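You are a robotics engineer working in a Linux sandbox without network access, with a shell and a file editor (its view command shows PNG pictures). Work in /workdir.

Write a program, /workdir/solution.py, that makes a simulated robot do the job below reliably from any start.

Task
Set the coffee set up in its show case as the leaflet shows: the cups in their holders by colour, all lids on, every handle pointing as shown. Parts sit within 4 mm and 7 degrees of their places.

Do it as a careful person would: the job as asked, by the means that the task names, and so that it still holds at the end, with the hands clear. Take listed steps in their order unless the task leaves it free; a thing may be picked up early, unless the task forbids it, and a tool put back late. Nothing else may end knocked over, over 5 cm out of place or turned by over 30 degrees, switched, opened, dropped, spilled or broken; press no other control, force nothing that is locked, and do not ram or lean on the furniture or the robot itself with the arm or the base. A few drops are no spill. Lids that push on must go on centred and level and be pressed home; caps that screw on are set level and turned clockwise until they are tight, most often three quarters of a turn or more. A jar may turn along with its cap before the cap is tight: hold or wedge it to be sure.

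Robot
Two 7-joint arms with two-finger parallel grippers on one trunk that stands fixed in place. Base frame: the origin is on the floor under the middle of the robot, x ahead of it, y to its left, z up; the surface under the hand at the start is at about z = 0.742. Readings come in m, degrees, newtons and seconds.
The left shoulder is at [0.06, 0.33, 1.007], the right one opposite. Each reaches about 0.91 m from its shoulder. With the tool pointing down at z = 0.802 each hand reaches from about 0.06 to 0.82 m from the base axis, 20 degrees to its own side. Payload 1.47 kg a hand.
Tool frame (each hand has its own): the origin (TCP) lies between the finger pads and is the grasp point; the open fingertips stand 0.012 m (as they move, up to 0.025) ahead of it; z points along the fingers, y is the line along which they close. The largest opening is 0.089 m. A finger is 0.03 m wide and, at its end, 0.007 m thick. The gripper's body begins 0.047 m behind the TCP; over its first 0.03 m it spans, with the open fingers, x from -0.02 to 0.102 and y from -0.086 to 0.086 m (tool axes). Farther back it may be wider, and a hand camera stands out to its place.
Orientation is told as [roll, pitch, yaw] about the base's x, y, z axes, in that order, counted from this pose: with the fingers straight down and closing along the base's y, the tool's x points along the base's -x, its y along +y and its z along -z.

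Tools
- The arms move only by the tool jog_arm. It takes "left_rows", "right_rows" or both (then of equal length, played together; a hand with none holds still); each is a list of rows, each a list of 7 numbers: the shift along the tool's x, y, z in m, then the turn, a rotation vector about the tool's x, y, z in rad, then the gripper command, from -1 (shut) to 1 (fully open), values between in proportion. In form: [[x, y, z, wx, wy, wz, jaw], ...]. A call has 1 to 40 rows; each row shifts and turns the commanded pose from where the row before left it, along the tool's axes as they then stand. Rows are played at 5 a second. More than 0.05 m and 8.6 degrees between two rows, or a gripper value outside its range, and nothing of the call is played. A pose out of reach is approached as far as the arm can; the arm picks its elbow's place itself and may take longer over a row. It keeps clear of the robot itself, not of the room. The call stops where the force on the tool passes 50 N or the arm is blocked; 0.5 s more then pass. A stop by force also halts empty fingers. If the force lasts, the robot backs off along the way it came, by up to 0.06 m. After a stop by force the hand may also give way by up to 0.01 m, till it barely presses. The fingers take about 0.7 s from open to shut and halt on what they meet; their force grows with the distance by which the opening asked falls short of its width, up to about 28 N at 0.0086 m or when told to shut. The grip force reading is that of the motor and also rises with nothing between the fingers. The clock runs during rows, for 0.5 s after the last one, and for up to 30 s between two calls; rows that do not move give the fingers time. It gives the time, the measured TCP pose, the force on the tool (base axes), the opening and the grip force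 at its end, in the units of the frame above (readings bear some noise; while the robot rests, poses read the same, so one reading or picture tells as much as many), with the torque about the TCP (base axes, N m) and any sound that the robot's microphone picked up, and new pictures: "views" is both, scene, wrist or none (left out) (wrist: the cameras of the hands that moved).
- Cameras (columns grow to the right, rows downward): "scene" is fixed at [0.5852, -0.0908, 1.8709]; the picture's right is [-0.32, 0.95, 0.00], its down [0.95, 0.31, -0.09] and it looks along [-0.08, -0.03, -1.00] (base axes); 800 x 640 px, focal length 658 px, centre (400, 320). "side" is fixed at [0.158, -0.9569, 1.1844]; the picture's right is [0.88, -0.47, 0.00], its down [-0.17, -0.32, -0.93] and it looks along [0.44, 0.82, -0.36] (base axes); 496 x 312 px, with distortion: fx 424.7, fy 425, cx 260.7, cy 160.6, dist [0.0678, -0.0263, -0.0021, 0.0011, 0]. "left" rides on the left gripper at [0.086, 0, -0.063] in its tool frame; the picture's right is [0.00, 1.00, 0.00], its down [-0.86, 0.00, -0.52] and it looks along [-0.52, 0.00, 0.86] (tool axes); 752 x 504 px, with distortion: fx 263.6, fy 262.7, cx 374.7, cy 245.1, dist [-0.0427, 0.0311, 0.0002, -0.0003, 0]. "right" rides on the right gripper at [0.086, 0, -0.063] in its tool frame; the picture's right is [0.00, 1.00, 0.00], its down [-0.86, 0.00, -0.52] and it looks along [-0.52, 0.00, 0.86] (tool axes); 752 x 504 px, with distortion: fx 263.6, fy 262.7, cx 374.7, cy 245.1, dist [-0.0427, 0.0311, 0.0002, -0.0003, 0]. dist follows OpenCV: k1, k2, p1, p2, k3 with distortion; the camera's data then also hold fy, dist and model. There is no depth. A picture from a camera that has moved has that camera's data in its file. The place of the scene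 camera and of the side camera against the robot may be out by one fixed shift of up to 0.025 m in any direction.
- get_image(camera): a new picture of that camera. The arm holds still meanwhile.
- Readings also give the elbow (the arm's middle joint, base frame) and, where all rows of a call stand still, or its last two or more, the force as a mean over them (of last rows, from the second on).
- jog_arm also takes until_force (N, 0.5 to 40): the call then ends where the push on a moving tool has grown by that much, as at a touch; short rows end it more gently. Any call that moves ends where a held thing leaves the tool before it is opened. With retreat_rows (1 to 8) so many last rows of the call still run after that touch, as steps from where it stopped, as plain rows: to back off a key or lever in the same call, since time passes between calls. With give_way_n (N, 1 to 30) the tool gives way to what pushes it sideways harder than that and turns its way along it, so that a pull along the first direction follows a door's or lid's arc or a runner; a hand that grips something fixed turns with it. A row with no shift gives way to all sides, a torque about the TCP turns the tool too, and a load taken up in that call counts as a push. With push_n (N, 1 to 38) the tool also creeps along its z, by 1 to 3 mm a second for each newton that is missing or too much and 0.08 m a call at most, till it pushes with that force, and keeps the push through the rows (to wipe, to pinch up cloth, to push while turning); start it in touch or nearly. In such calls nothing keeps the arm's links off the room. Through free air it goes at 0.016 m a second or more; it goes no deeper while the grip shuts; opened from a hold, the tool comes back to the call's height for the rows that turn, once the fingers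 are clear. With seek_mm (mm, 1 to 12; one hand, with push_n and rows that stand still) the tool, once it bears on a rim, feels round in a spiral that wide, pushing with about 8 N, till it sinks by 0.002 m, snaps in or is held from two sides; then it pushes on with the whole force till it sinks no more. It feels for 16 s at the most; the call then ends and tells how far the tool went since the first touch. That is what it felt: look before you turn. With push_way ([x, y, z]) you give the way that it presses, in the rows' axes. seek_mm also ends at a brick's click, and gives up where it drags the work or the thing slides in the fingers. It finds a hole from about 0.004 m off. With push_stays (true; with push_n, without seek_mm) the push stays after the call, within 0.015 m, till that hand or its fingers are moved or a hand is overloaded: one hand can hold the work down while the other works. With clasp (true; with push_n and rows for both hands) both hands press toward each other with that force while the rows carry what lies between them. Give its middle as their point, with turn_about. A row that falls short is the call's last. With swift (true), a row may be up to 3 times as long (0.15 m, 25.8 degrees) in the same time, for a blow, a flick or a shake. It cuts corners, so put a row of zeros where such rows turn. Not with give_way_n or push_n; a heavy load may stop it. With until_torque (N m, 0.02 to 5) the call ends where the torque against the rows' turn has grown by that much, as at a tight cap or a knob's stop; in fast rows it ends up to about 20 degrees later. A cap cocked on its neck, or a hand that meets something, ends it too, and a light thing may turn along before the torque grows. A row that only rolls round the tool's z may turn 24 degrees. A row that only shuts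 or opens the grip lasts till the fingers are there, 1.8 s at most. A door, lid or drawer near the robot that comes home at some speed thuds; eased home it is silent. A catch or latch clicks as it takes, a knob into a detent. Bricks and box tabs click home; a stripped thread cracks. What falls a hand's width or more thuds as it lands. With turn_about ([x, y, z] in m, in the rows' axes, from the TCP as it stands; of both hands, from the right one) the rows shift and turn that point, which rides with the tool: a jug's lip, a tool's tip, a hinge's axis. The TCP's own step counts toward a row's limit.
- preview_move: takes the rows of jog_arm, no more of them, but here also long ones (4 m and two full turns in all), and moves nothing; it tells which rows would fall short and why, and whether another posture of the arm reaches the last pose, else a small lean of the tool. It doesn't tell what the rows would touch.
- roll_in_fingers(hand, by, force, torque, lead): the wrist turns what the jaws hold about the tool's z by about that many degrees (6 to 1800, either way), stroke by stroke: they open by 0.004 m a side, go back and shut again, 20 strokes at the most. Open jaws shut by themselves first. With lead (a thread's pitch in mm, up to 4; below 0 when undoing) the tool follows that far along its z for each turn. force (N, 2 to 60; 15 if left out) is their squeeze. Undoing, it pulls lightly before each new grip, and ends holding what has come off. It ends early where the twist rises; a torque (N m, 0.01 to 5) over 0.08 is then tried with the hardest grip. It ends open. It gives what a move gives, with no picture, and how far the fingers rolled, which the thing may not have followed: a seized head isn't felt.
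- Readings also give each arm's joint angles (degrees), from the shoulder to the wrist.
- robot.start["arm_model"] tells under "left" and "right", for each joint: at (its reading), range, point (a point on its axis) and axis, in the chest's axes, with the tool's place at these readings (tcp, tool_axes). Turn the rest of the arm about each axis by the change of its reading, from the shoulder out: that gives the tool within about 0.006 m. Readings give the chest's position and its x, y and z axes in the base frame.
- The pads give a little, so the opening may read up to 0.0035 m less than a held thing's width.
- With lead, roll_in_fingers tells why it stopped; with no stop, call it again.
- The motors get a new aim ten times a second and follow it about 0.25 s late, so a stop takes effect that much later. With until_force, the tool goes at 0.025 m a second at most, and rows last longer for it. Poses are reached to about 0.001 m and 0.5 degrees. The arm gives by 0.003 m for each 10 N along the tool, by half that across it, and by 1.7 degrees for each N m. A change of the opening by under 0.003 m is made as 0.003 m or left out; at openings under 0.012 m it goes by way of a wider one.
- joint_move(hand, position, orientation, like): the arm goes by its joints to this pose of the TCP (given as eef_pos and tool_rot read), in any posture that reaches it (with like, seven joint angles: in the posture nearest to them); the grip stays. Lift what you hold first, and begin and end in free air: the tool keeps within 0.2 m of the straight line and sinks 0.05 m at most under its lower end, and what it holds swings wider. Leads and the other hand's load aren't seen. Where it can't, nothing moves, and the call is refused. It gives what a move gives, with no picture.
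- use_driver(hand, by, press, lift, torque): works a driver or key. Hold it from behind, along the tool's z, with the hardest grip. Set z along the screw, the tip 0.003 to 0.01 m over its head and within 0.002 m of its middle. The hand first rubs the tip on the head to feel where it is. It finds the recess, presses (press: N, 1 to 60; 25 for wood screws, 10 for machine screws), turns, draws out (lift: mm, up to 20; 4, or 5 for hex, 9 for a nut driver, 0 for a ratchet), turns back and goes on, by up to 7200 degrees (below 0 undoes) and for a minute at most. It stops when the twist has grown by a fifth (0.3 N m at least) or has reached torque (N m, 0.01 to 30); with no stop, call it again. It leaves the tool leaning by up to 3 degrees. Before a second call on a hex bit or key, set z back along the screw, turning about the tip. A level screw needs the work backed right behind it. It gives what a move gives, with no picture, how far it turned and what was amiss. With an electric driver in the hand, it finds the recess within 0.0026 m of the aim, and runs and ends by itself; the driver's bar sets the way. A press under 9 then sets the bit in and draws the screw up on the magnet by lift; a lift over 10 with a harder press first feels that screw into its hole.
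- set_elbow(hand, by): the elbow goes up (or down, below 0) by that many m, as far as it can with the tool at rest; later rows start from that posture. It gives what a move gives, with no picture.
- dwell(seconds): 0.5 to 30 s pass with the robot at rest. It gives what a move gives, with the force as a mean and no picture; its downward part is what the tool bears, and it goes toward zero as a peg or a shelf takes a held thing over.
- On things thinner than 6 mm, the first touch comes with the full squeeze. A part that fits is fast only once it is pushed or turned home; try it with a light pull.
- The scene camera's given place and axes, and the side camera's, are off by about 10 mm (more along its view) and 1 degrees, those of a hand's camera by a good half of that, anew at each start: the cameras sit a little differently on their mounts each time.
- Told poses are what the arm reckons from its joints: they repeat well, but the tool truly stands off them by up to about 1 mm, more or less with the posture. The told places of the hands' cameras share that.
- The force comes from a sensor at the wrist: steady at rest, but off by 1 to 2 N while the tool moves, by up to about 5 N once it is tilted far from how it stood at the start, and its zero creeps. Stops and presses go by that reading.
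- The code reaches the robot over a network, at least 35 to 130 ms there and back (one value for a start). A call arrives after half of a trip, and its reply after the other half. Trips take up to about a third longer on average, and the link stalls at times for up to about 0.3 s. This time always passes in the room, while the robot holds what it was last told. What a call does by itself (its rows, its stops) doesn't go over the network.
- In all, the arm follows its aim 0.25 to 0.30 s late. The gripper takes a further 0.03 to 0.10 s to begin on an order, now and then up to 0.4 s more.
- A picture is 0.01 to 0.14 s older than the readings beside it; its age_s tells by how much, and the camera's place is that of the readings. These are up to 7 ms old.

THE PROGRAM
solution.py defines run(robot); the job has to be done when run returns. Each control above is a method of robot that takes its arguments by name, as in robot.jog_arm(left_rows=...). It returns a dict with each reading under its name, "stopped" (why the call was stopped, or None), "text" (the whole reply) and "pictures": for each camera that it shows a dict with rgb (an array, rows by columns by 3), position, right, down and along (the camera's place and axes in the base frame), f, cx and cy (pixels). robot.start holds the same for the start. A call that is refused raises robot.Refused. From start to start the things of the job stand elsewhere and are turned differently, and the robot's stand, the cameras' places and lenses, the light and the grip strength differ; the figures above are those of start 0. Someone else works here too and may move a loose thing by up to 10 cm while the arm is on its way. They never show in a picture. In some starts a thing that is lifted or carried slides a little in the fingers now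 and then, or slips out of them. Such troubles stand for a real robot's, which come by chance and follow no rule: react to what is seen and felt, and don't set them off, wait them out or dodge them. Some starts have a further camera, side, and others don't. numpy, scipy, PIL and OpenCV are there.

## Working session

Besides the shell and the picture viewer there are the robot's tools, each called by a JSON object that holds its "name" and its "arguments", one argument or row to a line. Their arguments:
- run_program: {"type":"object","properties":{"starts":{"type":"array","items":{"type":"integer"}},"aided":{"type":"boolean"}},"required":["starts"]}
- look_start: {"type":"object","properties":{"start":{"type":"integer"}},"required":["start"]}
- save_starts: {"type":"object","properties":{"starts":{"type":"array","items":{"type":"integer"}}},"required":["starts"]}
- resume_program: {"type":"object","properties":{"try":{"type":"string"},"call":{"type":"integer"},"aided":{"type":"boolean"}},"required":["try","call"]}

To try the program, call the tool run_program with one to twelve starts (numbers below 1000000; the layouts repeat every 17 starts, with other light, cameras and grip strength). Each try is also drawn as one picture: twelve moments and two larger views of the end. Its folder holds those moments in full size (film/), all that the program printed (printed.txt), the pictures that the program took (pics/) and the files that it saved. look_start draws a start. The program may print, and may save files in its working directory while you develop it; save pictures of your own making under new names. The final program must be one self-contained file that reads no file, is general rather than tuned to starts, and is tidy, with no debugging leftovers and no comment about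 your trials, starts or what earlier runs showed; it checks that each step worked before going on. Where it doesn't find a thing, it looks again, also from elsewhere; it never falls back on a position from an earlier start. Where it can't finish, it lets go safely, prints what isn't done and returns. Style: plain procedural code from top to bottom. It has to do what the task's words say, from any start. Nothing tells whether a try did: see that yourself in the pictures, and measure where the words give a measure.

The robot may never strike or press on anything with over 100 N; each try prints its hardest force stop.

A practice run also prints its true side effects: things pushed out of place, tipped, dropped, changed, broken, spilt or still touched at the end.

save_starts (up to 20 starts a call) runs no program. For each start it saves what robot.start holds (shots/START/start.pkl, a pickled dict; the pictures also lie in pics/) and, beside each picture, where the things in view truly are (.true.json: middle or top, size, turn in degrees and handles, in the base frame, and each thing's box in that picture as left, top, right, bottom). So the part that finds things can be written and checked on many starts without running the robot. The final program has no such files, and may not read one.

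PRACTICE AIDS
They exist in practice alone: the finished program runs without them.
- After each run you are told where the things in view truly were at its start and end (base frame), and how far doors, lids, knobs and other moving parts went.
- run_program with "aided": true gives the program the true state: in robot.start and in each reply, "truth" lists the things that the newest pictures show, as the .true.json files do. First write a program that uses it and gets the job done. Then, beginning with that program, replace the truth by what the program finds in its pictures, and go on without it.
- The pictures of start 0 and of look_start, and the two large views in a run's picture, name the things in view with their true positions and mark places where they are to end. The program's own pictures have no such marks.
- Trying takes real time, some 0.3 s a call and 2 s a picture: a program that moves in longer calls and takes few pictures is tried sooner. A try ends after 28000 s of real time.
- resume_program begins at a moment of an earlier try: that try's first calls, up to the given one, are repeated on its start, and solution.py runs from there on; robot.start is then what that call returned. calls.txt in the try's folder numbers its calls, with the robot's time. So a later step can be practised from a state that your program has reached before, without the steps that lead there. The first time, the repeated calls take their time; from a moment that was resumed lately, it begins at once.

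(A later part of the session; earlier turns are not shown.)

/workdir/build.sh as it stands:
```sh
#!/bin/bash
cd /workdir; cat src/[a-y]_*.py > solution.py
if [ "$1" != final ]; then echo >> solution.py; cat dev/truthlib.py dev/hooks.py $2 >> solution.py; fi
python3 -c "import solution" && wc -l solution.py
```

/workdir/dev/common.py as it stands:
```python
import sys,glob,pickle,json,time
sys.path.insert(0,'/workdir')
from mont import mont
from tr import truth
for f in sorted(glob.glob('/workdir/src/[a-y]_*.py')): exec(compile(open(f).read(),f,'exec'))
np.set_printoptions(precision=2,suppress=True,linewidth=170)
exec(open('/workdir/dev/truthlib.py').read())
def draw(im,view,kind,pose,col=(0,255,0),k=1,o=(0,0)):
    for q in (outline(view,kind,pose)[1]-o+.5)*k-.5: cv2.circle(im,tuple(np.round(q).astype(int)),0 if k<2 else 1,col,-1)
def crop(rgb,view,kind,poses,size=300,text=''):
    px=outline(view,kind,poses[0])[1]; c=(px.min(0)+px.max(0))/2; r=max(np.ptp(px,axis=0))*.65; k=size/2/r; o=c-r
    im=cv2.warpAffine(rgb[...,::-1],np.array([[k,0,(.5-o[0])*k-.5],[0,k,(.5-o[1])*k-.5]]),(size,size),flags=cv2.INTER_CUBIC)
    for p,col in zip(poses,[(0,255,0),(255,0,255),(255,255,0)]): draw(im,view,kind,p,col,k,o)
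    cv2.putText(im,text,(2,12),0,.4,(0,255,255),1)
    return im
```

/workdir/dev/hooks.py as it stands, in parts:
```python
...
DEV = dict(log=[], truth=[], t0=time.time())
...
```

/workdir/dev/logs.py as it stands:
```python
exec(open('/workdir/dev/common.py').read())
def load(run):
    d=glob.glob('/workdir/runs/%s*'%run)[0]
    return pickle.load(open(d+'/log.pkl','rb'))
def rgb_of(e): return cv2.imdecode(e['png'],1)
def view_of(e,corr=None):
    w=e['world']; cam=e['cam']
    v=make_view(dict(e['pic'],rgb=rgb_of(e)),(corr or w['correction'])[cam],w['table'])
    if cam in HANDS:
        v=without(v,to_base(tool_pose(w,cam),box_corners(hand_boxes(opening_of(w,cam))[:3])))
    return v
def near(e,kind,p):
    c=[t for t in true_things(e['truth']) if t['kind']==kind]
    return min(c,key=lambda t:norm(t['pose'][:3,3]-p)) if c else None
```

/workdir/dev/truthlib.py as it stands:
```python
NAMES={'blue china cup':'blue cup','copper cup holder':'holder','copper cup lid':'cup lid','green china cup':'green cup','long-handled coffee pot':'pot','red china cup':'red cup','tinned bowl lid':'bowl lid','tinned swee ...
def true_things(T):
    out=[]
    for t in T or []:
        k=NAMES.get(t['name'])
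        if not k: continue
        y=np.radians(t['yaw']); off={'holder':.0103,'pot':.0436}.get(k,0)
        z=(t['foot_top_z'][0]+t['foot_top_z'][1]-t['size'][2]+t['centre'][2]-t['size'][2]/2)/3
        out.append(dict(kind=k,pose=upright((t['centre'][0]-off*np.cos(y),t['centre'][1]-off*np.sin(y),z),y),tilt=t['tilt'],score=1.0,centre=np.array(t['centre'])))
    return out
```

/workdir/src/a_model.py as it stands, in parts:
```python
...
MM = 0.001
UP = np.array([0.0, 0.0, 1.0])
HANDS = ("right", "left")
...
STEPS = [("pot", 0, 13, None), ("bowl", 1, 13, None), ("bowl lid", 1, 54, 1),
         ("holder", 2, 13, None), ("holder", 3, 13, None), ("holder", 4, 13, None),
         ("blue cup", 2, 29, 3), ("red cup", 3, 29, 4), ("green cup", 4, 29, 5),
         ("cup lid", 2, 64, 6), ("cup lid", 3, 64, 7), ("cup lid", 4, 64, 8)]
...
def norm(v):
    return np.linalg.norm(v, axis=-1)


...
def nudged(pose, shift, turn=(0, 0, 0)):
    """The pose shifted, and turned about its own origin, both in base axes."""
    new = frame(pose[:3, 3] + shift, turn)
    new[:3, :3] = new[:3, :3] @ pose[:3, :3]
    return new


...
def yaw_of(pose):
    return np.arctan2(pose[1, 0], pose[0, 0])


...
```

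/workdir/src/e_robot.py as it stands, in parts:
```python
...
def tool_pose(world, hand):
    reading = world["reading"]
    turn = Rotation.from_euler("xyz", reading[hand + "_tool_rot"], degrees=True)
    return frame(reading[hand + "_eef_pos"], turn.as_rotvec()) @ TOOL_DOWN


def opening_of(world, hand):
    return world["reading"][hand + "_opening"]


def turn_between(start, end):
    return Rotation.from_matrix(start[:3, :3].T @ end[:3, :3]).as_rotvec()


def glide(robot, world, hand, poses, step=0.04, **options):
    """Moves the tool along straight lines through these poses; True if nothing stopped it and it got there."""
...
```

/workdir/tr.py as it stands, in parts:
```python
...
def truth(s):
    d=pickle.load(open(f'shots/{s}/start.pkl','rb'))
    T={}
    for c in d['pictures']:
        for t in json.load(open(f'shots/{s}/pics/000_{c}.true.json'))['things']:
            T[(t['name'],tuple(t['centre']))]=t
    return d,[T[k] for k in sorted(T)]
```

View /workdir/v/a.png

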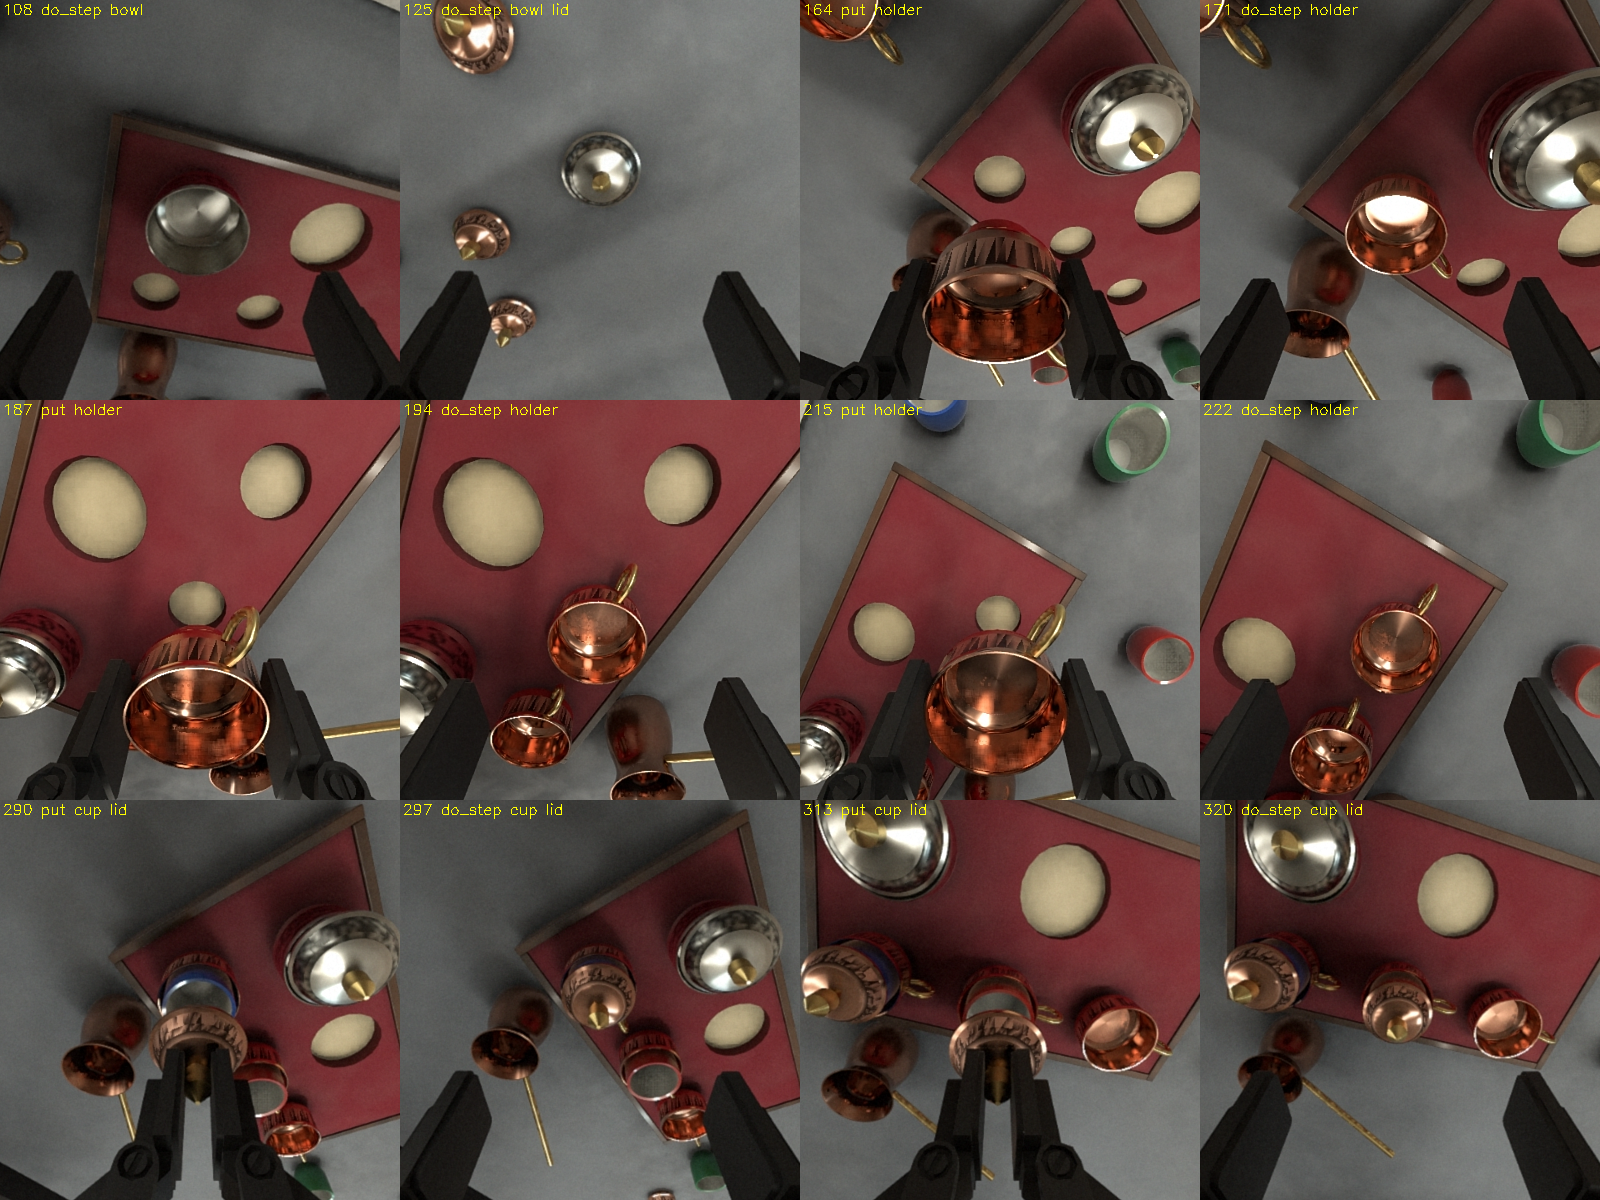

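```bash
cd /workdir && ls runs/005_start0 && sed -n '308,318p' runs/005_start0/calls.txt | cut -c1-300; cat > dev/s2.py <<'EOF'
exec(open('/workdir/dev/logs.py').read())
L=load('005')
for e in L:
    if e['cam'] in HANDS and e['by']!='calibrate_hand':
        w=e['world'];h=e['cam']; t=tool_pose(w,h)
        print(e['n'],e['by'],h,(t-w['aim'][h])[:3,3]*1e3,np.degrees(turn_between(t,w['aim'][h])), end=' | ' if e['by']!='do_step' else '\n')
S={}
for s in range(20):
    T=truth(s)
    for t in (T.values() if isinstance(T,dict) else T): S.setdefault(t['name'],set()).add(tuple(t['size']))
print({k:v for k,v in S.items() if k in NAMES})
EOF
python3 dev/s2.py | tail -9| cut -c1-900
```

```text
calls.txt
film
film.png
log.pkl
pics
printed.txt
solution.py
308 519.0 s jog_arm
309 521.2 s jog_arm
310 522.3 s jog_arm
311 526.7 s jog_arm
312 527.8 s dwell
313 527.9 s get_image
314 529.3 s jog_arm
315 531.3 s jog_arm
316 532.4 s jog_arm
317 534.0 s jog_arm
318 535.5 s jog_arm
114 look_around right [0.23 0.31 0.51] [ 0.01 -0.   -0.1 ] | 118 take right [ 0.08 -0.14  0.14] [ 0.01 -0.   -0.1 ] | 125 do_step right [ 0.   0.5 -0.1] [-0.  -0.1  0. ]
131 look_around right [-1.17 -0.77  0.21] [ 0.21 -0.1  -0.1 ] | 135 take right [-0.48 -0.03 -0.26] [ 0.21 -0.1  -0.1 ] | 141 put right [-0.26 -0.64 -0.6 ] [-0.   -0.    0.01] | 148 do_step right [-0.6  0.6 -0.4] [ 0.01  0.3  -0.1 ]
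154 look_around left [ 0.71  0.79 -0.19] [ 0.1  -0.2   0.12] | 158 take left [-0.18  0.02  0.58] [ 0.   -0.1  -0.04] | 164 put left [-0.32  0.32  0.35] [-0.2   0.1  -0.15] | 171 do_step left [ 0.3  0.2 -0.3] [0. 0. 0.]
177 look_around left [-0.01  0.71  0.01] [-0.2   0.1   0.01] | 181 take left [-0.36  0.01 -0.  ] [-0.2   0.1   0.02] | 187 put left [-0.43  0.4   0.17] [ 0.11 -0.   -0.08] | 194 do_step left [-0.1  0.   0.1] [0. 0. 0.]
200 look_around right [-0.02  0.19 -0.09] [-0.1   0.    0.25] | 205 look_around left [-0.21  1.34 -0.09] [-0.07 -0.    0.22] | 209 take left [-0.23  0.28  0.13] [ 0.08 -0.   -0.25] | 215 put left [0.26 0.04 0.  ] [ 0.05 -0.1  -0.16] | 222 do_step left [ 0.1 -0.6 -0. ] [-0.1  0.   0. ]
228 look_around right [-0.25 -1.46  0.71] [ 0.1  0.  -0.2] | 232 take right [-0.28  0.19 -0.14] [ 0.1  0.  -0.2] | 238 put right [-0.07  0.14 -0.45] [ 0.1  -0.    0.12] | 245 do_step right [-0.25 -0.22 -0.5 ] [ 0.1  -0.1   0.12]
251 look_around right [ 0.13 -0.12 -0.09] [ 0.2 -0.   0.1] | 255 take right [-0.24  0.16  0.26] [ 0.2 -0.   0.2] | 261 put right [-0.33 -0.1  -0.71] [ 0.   -0.2  -0.29] | 268 do_step right [ 0.43 -0.52  0.3 ] [ 0.   -0.1  -0.09]
280 look_around right [-0.13  0.31 -0.29] [-0.1  0.1 -0. ] | 284 take right [-0.19 -0.24  0.18] [-0.1  0.1  0.1] | 290 put right [-0.32 -0.19 -0.6 ] [0.2  0.   0.02] | 297 do_step right [-0.27  0.13 -0.  ] [0.2  0.1  0.02]
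303 look_around right [-0.11 -0.05  0.31] [0.1 0.1 0. ] | 307 take right [ 0.08 -0.01  0.64] [0.1 0.1 0. ] | 313 put right [0.9  0.21 0.5 ] [-0.   -0.    0.02] | 320 do_step right [-0.4 -0.2 -0.1] [0. 0. 0.]Traceback (most recent call last):
  File "/workdir/dev/s2.py", line 10, in <module>
    for t in (T.values() if isinstance(T,dict) else T): S.setdefault(t['name'],set()).add(tuple(t['size']))
                                                                     ~^^^^^^^^
KeyError: 'name'
```

```bash
cd /workdir && cat tr.py; python3 - <<'EOF'
exec(open('/workdir/dev/logs.py').read())
S={}
for f in glob.glob('shots/*/pics/*.true.json'):
    J=json.load(open(f))
    for t in (J if isinstance(J,list) else [v for v in J.values() if isinstance(v,list)][0]): S.setdefault(t['name'],set()).add(tuple(t['size']))
print({k:v for k,v in S.items() if k in NAMES})
L=load('005')
e=[e for e in L if e['n']==141][0]
import base64
open('dev/x1.py','w').write('''
import base64
W=pickle.loads(base64.b64decode(%r))
np.set_printoptions(precision=2)
def run(robot):
    w=W; h='right'; DEV['n']=0
    e=lambda: (tool_pose(w,h)-w['aim'][h])[:3,3]*1e3
    a0=w['aim'][h].copy()
    glide(robot,w,h,[nudged(a0,.03*UP)],step=.02); print('up',e())
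    for i in range(3):
        w['reading']=robot.dwell(seconds=.5); print(' dwell',e())
    for i in range(8):
        glide(robot,w,h,[nudged(w['aim'][h],-.0025*UP)],step=.003); print('down',e())
    for i in range(5):
        glide(robot,w,h,[nudged(w['aim'][h],np.array([0,.0004,0]))],step=.003); print('side',e())
    glide(robot,w,h,[a0],step=.02)
    thing=min(w['loose'],key=lambda t:norm((t['pose']-a0)[:3,3])); grip=np.linalg.inv(a0)@thing['pose']
    goal=thing['pose'].copy(); goal[:3,3]=(.7045,-.0255,.742+.052)
    tool=goal@np.linalg.inv(grip)
    def rep(s):
        r=w['reading']; T=[t for t in robot.get_image(camera=h)['truth'] if 'bowl' in t['name']]
        print(s,(tool_pose(w,h)-tool)[:3,3]*1e3,r[h+'_force'],r[h+'_torque'],r[h+'_opening'],r['t'],[(t['centre'],t['tilt']) for t in T],(r['stopped'] or '')[30:200])
    for off in ((0,0),(3,0),(-3,0),(0,3),(0,-3)):
        o=np.r_[off,0]*MM
        glide(robot,w,h,[nudged(w['aim'][h],.01*UP),nudged(tool,o+.011*UP)],step=.005); rep('hover%%s'%%(off,))
        glide(robot,w,h,[nudged(tool,o-.003*UP)],step=.0015,until_force=3); rep(' touch')
        w['reading']=robot.jog_arm(right_rows=[[0,0,0,0,0,0,-1]]*5,push_n=5,seek_mm=4,push_way=(-UP@w['aim'][h][:3,:3]).tolist()); w['aim'][h]=tool_pose(w,h); rep(' seek')
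        print([l for l in w['reading']['text'].split('\\n') if not l.startswith(('left','right_','chest','t:'))])
''' % base64.b64encode(pickle.dumps(e['world'])))
EOF
./build.sh dev dev/x1.py
```

```text
import json,pickle,numpy as np
def truth(s):
    d=pickle.load(open(f'shots/{s}/start.pkl','rb'))
    T={}
    for c in d['pictures']:
        for t in json.load(open(f'shots/{s}/pics/000_{c}.true.json'))['things']:
            T[(t['name'],tuple(t['centre']))]=t
    return d,[T[k] for k in sorted(T)]
{'copper cup holder': {(0.075, 0.054, 0.044)}, 'blue china cup': {(0.045, 0.045, 0.04)}, 'copper cup lid': {(0.048, 0.048, 0.04)}, 'red china cup': {(0.045, 0.045, 0.04)}, 'green china cup': {(0.045, 0.045, 0.04)}, 'tinned sweet bowl': {(0.059, 0.059, 0.046)}, 'tinned bowl lid': {(0.059, 0.059, 0.04)}, 'long-handled coffee pot': {(0.145, 0.058, 0.091)}, 'velvet-lined show case': {(0.3, 0.176, 0.025)}, 'coffee set leaflet': {(0.42, 0.193, 0.265)}}
1171 solution.py
```

{"name": "resume_program", "arguments": {
  "try": "005_start0",
  "call": 141,
  "aided": true
}}

```text
start 0: the program ran to its end; ended at 365 s after 48 calls; force stops 0; side effects: cs bowl lid is still touched; picture: runs/006_start0/film.png
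truly, at the start (base frame, m): copper cup holder middle [0.426, -0.118, 0.764], turned 124.0 degrees; blue china cup middle [0.756, -0.317, 0.762], turned -77.0 degrees; copper cup lid middle [0.515, -0.452, 0.762], turned 152.0 degrees; copper cup holder middle [0.64, 0.117, 0.764], turned -97.0 degrees; red china cup middle [0.489, -0.242, 0.762], turned -170.0 degrees; copper cup lid middle [0.612, -0.465, 0.762], turned -72.0 degrees; copper cup holder middle [0.787, 0.127, 0.764], turned -63.0 degrees; green china cup middle [0.616, -0.36, 0.762], turned 116.0 degrees; copper cup lid middle [0.747, -0.524, 0.762], turned 138.0 degrees; tinned sweet bowl middle [0.519, 0.16, 0.765], turned 39.0 degrees; tinned bowl lid middle [0.624, -0.573, 0.762], turned 17.0 degrees; long-handled coffee pot middle [0.661, 0.329, 0.787], turned 170.0 degrees; velvet-lined show case middle [0.667, -0.113, 0.754], turned -88.0 degrees
truly, at the end (base frame, m): copper cup holder middle [0.426, -0.118, 0.764], turned 124.0 degrees; blue china cup middle [0.756, -0.317, 0.762], turned -77.0 degrees; copper cup lid middle [0.515, -0.452, 0.762], turned 152.0 degrees; copper cup holder middle [0.64, 0.117, 0.764], turned -97.0 degrees; red china cup middle [0.489, -0.242, 0.762], turned -170.0 degrees; copper cup lid middle [0.612, -0.465, 0.762], turned -72.0 degrees; copper cup holder middle [0.787, 0.127, 0.764], turned -63.0 degrees; green china cup middle [0.616, -0.36, 0.762], turned 116.0 degrees; copper cup lid middle [0.747, -0.524, 0.762], turned 138.0 degrees; tinned sweet bowl middle [0.703, -0.028, 0.777], turned 14.0 degrees; tinned bowl lid middle [0.695, -0.033, 0.82], turned 77.0 degrees; long-handled coffee pot middle [0.525, -0.068, 0.787], turned -104.0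 degrees; velvet-lined show case middle [0.667, -0.113, 0.754], turned -88.0 degrees; coffee set leaflet middle [0.943, -0.174, 0.875], turned -91.0 degrees
y as much as was asked; the commanded pose now lies on the row's line, as far along as the tool got
 seek [2.84 0.01 3.89] [0.5, 0.5, 4.4] [-0.06, 0.06, 0.0] 0.0121 301.7 [([0.702, -0.028, 0.779], 7), ([0.698, -0.031, 0.819], 1)] 
["right joints allow a turn about the tool's z of: [190.0, -180.0]", 'the right tool went since the first touch: [-0.0004, 0.0004, -0.0007]']
hover(-3, 0) [-4.06 -0.69  7.39] [0.3, 0.3, 0.0] [-0.03, 0.04, 0.0] 0.0121 303.6 [([0.704, -0.027, 0.777], 0), ([0.691, -0.032, 0.823], 0)] 
 touch [-3.76 -0.49  4.59] [0.0, 0.3, 0.9] [-0.04, 0.02, 0.0] 0.0121 305.4 [([0.704, -0.027, 0.777], 0), ([0.691, -0.031, 0.82], 0)]  the force on the tool changed by as much as was asked; the commanded pose now lies on the row's line, as far along as the tool got
 seek [-3.36 -0.59  4.59] [0.3, 0.7, 5.9] [-0.06, 0.07, 0.01] 0.0121 322.8 [([0.704, -0.028, 0.777], 0), ([0.692, -0.031, 0.82], 0)] 
["right joints allow a turn about the tool's z of: [190.0, -190.0]", 'the right tool went since the first touch: [0.0005, 0.0, 0.0]']
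hover(0, 3) [-0.66  2.41  7.39] [0.0, 0.3, 0.1] [-0.03, -0.01, 0.0] 0.0121 324.7 [([0.704, -0.028, 0.777], 0), ([0.694, -0.029, 0.823], 0)] 
 touch [-0.56  2.51  4.49] [0.0, 0.7, 0.8] [-0.08, 0.0, 0.0] 0.0121 326.5 [([0.704, -0.028, 0.777], 0), ([0.694, -0.028, 0.82], 0)]  the force on the tool changed by as much as was asked; the commanded pose now lies on the row's line, as far along as the tool got
 seek [-1.66  2.11  4.69] [-0.9, 0.5, 5.4] [-0.06, 0.13, -0.01] 0.0121 343.9 [([0.704, -0.027, 0.777], 0), ([0.694, -0.029, 0.82], 0)] 
["right joints allow a turn about the tool's z of: [190.0, -180.0]", 'the right tool went since the first touch: [-0.0008, -0.0004, 0.0001]']
   glide fail #0 [-0.26 -0.09 -4.01] {} [18.6, 53.1, 11.6, 59.0, -9.8, 63.1, -1.8] None
hover(0, -3) [-0.26 -3.09  6.99] [0.0, 0.3, 0.1] [-0.03, 0.0, 0.01] 0.0121 345.8 [([0.704, -0.027, 0.777], 0), ([0.694, -0.034, 0.822], 1)] 
 touch [ 0.14 -2.89  4.59] [0.1, 0.4, 0.8] [-0.06, 0.02, 0.02] 0.0121 347.5 [([0.704, -0.027, 0.777], 0), ([0.695, -0.034, 0.82], 1)]  the force on the tool changed by as much as was asked; the commanded pose now lies on the row's line, as far along as the tool got
 seek [ 0.54 -2.59  4.59] [-0.3, 1.0, 4.5] [0.02, 0.05, -0.01] 0.0121 364.9 [([0.703, -0.028, 0.777], 0), ([0.695, -0.033, 0.82], 0)] 
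["right joints allow a turn about the tool's z of: [190.0, -190.0]", 'the right tool went since the first touch: [0.0006, 0.0005, 0.0001]']
```

```bash
cd /workdir && head -24 runs/006_start0/printed.txt | cut -c1-190
```

```text
up [ 0.24  0.06 -0.9 ]
 dwell [ 0.44 -0.14 -0.9 ]
 dwell [ 0.44 -0.14 -0.9 ]
 dwell [ 0.44 -0.14 -0.9 ]
down [ 0.54 -0.24 -0.8 ]
down [ 0.44 -0.14 -0.3 ]
down [-0.26 -0.34 -1.2 ]
down [-0.06 -0.24 -0.7 ]
down [-0.16 -0.24 -0.8 ]
down [-0.26 -0.24 -0.5 ]
down [-0.26 -0.24 -0.9 ]
down [-0.16 -0.24 -0.9 ]
side [-0.16 -0.54 -0.6 ]
side [-0.16 -0.94 -0.7 ]
side [-0.56 -0.24 -0.7 ]
side [-0.56 -0.74 -0.7 ]
side [-0.56 -1.14 -0.7 ]
hover(0, 0) [-0.56 -1.19 10.49] [0.0, 0.4, -0.1] [-0.04, 0.0, -0.01] 0.0121 261.4 [([0.705, -0.026, 0.777], 0), ([0.694, -0.032, 0.826], 1)] 
 touch [-0.16 -0.89  4.79] [0.2, 0.4, 0.7] [-0.03, 0.08, 0.0] 0.0121 263.5 [([0.705, -0.026, 0.777], 0), ([0.694, -0.032, 0.82], 0)]  the force on the tool changed by as much as was asked; t
 seek [ 0.44 -1.49  4.59] [0.2, 1.4, 4.8] [-0.02, 0.07, -0.01] 0.0121 280.8 [([0.705, -0.027, 0.777], 0), ([0.695, -0.032, 0.82], 0)] 
["right joints allow a turn about the tool's z of: [190.0, -180.0]", 'the right tool went since the first touch: [0.0004, -0.0008, -0.0002]']
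   glide fail #0 [-0.16 -0.99 -4.01] {} [18.5, 54.6, 12.5, 56.4, -10.8, 64.4, -2.0] None
hover(3, 0) [ 2.84 -0.99  6.99] [0.2, 0.4, -0.2] [-0.04, 0.02, 0.0] 0.0121 282.6 [([0.705, -0.027, 0.777], 0), ([0.697, -0.032, 0.822], 1)] 
 touch [ 3.34 -0.59  4.59] [0.1, 0.1, 0.9] [-0.01, 0.03, 0.0] 0.0121 284.3 [([0.705, -0.027, 0.777], 0), ([0.698, -0.032, 0.82], 1)]  the force on the tool changed by as much as was asked; t
```

```bash
cd /workdir && python3 - <<'EOF'
s=open('dev/x1.py').read()
a=s.index("    glide(robot,w,h,[nudged(a0,.03*UP)]"); b=s.index("    thing=min(")
s=s[:a]+s[b:]
s=s.replace("(.7045,-.0255,.742+.052)","(.7045+.0102,-.0255+.0052,.742+.052)").replace("((0,0),(3,0),(-3,0),(0,3),(0,-3))","((0,0),(3,0),(-3,0),(0,3),(0,-3),(2,2))").replace("+.011*UP","+.012*UP").replace("[30:200]","[30:60]")
s=s.replace("glide(robot,w,h,[nudged(w['aim'][h],.01*UP),","glide(robot,w,h,[nudged(w['aim'][h],.014*UP)],step=.005); w['aim'][h]=tool_pose(w,h); glide(robot,w,h,[").replace("'right_',","'right_','right joints',")
open('dev/x1.py','w').write(s)
EOF
./build.sh dev dev/x1.py
```

```text
1163 solution.py
```

{"name": "resume_program", "arguments": {
  "try": "005_start0",
  "call": 141,
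  "aided": true
}}

```text
start 0: the program ran to its end; ended at 349 s after 42 calls; force stops 0; side effects: cs bowl lid is still touched; picture: runs/007_start0/film.png
truly, at the start (base frame, m): copper cup holder middle [0.426, -0.118, 0.764], turned 124.0 degrees; blue china cup middle [0.756, -0.317, 0.762], turned -77.0 degrees; copper cup lid middle [0.515, -0.452, 0.762], turned 152.0 degrees; copper cup holder middle [0.64, 0.117, 0.764], turned -97.0 degrees; red china cup middle [0.489, -0.242, 0.762], turned -170.0 degrees; copper cup lid middle [0.612, -0.465, 0.762], turned -72.0 degrees; copper cup holder middle [0.787, 0.127, 0.764], turned -63.0 degrees; green china cup middle [0.616, -0.36, 0.762], turned 116.0 degrees; copper cup lid middle [0.747, -0.524, 0.762], turned 138.0 degrees; tinned sweet bowl middle [0.519, 0.16, 0.765], turned 39.0 degrees; tinned bowl lid middle [0.624, -0.573, 0.762], turned 17.0 degrees; long-handled coffee pot middle [0.661, 0.329, 0.787], turned 170.0 degrees; velvet-lined show case middle [0.667, -0.113, 0.754], turned -88.0 degrees
truly, at the end (base frame, m): copper cup holder middle [0.426, -0.118, 0.764], turned 124.0 degrees; blue china cup middle [0.756, -0.317, 0.762], turned -77.0 degrees; copper cup lid middle [0.515, -0.452, 0.762], turned 152.0 degrees; copper cup holder middle [0.64, 0.117, 0.764], turned -97.0 degrees; red china cup middle [0.489, -0.242, 0.762], turned -170.0 degrees; copper cup lid middle [0.612, -0.465, 0.762], turned -72.0 degrees; copper cup holder middle [0.787, 0.127, 0.764], turned -63.0 degrees; green china cup middle [0.616, -0.36, 0.762], turned 116.0 degrees; copper cup lid middle [0.747, -0.524, 0.762], turned 138.0 degrees; tinned sweet bowl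 middle [0.705, -0.028, 0.777], turned 15.0 degrees; tinned bowl lid middle [0.705, -0.03, 0.815], turned 77.0 degrees; long-handled coffee pot middle [0.525, -0.068, 0.787], turned -104.0 degrees; velvet-lined show case middle [0.667, -0.113, 0.754], turned -88.0 degrees; coffee set leaflet middle [0.943, -0.174, 0.875], turned -91.0 degrees
e tool changed by as muc
 touch [-2.76  0.91  5.69] [0.3, 0.3, 1.2] [-0.03, 0.05, 0.0] 0.0121 291.9 [([0.705, -0.028, 0.777], 0), ([0.702, -0.025, 0.821], 4)]  the force on the tool changed
 seek [-1.26 -2.29 -1.21] [0.3, 0.3, 1.5] [-0.03, 0.02, 0.0] 0.0121 300.5 [([0.704, -0.028, 0.777], 0), ([0.703, -0.028, 0.814], 0)]  it sank and bears again, or i
['the right tool went since the first touch: [0.0016, -0.0031, -0.0068]', 'stopped in row 5 (right hand): it sank and bears again, or is held from two sides; the commanded pose is now the measured one']
hover(0, 3) [ 0.04  2.51 11.99] [0.0, 0.4, 0.0] [-0.05, 0.0, -0.01] 0.0121 303.3 [([0.703, -0.028, 0.777], 0), ([0.705, -0.023, 0.827], 1)] 
 touch [0.14 2.81 4.49] [0.3, 0.3, 0.9] [-0.02, 0.01, 0.0] 0.0121 305.7 [([0.703, -0.028, 0.777], 0), ([0.705, -0.023, 0.82], 1)]  the force on the tool changed
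 seek [-1.16  5.81 -0.31] [1.3, -2.9, 4.7] [-0.28, -0.05, 0.02] 0.0121 323.1 [([0.704, -0.025, 0.778], 4), ([0.704, -0.021, 0.815], 4)] 
['the right tool went since the first touch: [-0.0016, 0.0027, -0.0048]']
   glide fail #0 [-2.6  3.4 -3.4] {} [20.7, 57.8, 11.5, 50.0, -10.4, 67.2, -2.6] None
hover(0, -3) [ 0.34 -3.19 11.99] [0.0, 0.3, 0.0] [-0.04, 0.0, 0.0] 0.0121 326.0 [([0.704, -0.027, 0.777], 0), ([0.705, -0.03, 0.827], 2)] 
 touch [ 1.24 -2.99  4.59] [-0.1, 0.4, 1.5] [-0.06, -0.03, 0.0] 0.0121 328.7 [([0.704, -0.028, 0.777], 1), ([0.706, -0.029, 0.819], 2)]  the force on the tool changed
 seek [-0.06 -3.29 -0.91] [0.1, 1.1, 1.4] [-0.03, 0.06, 0.01] 0.0121 333.6 [([0.704, -0.028, 0.777], 0), ([0.704, -0.029, 0.814], 0)]  it sank and bears again, or i
['the right tool went since the first touch: [-0.002, -0.0003, -0.0054]', 'stopped in row 5 (right hand): it sank and bears again, or is held from two sides; the commanded pose is now the measured one']
hover(2, 2) [ 1.74  1.61 12.79] [0.1, 0.4, -0.1] [-0.04, 0.0, 0.0] 0.0121 336.4 [([0.704, -0.028, 0.777], 0), ([0.706, -0.024, 0.828], 0)] 
 touch [2.14 2.31 4.89] [0.1, 0.4, 1.2] [-0.04, 0.02, 0.0] 0.0121 338.9 [([0.704, -0.028, 0.777], 0), ([0.707, -0.024, 0.82], 0)]  the force on the tool changed
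 seek [ 0.64 -4.09 -0.91] [-0.1, 1.1, 0.9] [-0.02, 0.04, 0.01] 0.0121 348.8 [([0.705, -0.028, 0.777], 1), ([0.705, -0.03, 0.815], 2)]  it sank and bears again, or i
['the right tool went since the first touch: [-0.0016, -0.0067, -0.0058]', 'stopped in row 5 (right hand): it sank and bears again, or is held from two sides; the commanded pose is now the measured one']
```

```bash
cd /workdir && head -5 runs/007_start0/printed.txt | cut -c1-190
```

```text
hover(0, 0) [ 0.04  0.21 12.09] [0.1, 0.3, -0.4] [-0.03, 0.02, 0.0] 0.0121 243.4 [([0.705, -0.026, 0.777], 0), ([0.705, -0.026, 0.827], 1)] 
 touch [ 0.24  0.41 -1.11] [0.2, 0.5, 1.0] [-0.04, 0.09, 0.0] 0.0121 246.8 [([0.705, -0.026, 0.777], 0), ([0.705, -0.026, 0.814], 0)] : the force on the tool change
 seek [-0.26  1.71 -1.11] [-2.2, -0.3, 4.7] [-0.05, 0.2, 0.01] 0.0121 264.2 [([0.704, -0.025, 0.777], 1), ([0.704, -0.024, 0.814], 1)] 
['the right tool went since the first touch: [-0.0001, 0.0014, 0.0]']
hover(3, 0) [ 3.14 -0.29 12.09] [0.1, 0.5, -0.2] [-0.06, 0.02, -0.01] 0.0121 266.8 [([0.704, -0.026, 0.777], 0), ([0.708, -0.026, 0.827], 1)] 
```

```bash
cd /workdir && python3 - <<'EOF'
exec(open('/workdir/dev/logs.py').read())
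L=load('005')
for e in L:
    if e['by'] in ('take','put','do_step'):
        w=e['world'];h=e['cam']; t=tool_pose(w,h); k=STEPS[e['step']][0]
        T=near(e,k,t[:3,3])
        if T: print(e['n'],e['by'],k,'head %.1f'%(np.degrees(np.arctan2(t[1,1],t[0,1])-np.pi/2-yaw_of(T['pose']))%360),opening_of(w,h),end='\n' if e['by']=='do_step' else ' | ')
EOF
```

```text
44 take pot head 359.4 0.0887 | 50 put pot head 359.5 0.0515 | 65 take pot head 209.9 0.0887 | 72 do_step pot head 224.0 0.0887
82 take pot head 32.0 0.0887 | 95 take bowl head 185.9 0.0887 | 101 put bowl head 186.6 0.0583 | 108 do_step bowl head 187.6 0.0887
118 take bowl lid head 147.9 0.0887 | 125 do_step bowl lid head 141.0 0.0887
135 take bowl lid head 140.9 0.0887 | 141 put bowl lid head 138.5 0.0121 | 148 do_step bowl lid head 137.4 0.0887
158 take holder head 317.2 0.0887 | 164 put holder head 314.5 0.0521 | 171 do_step holder head 314.6 0.0883
181 take holder head 208.5 0.0883 | 187 put holder head 203.9 0.0536 | 194 do_step holder head 203.9 0.0887
209 take holder head 210.2 0.0887 | 215 put holder head 210.9 0.0539 | 222 do_step holder head 210.9 0.0887
232 take blue cup head 286.8 0.0887 | 238 put blue cup head 286.8 0.044 | 245 do_step blue cup head 286.8 0.0887
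255 take red cup head 20.2 0.0887 | 261 put red cup head 19.8 0.0443 | 268 do_step red cup head 20.0 0.0883
284 take cup lid head 267.1 0.0883 | 290 put cup lid head 267.0 0.0124 | 297 do_step cup lid head 267.0 0.0887
307 take cup lid head 27.0 0.0887 | 313 put cup lid head 26.9 0.0124 | 320 do_step cup lid head 23.9 0.0887
```

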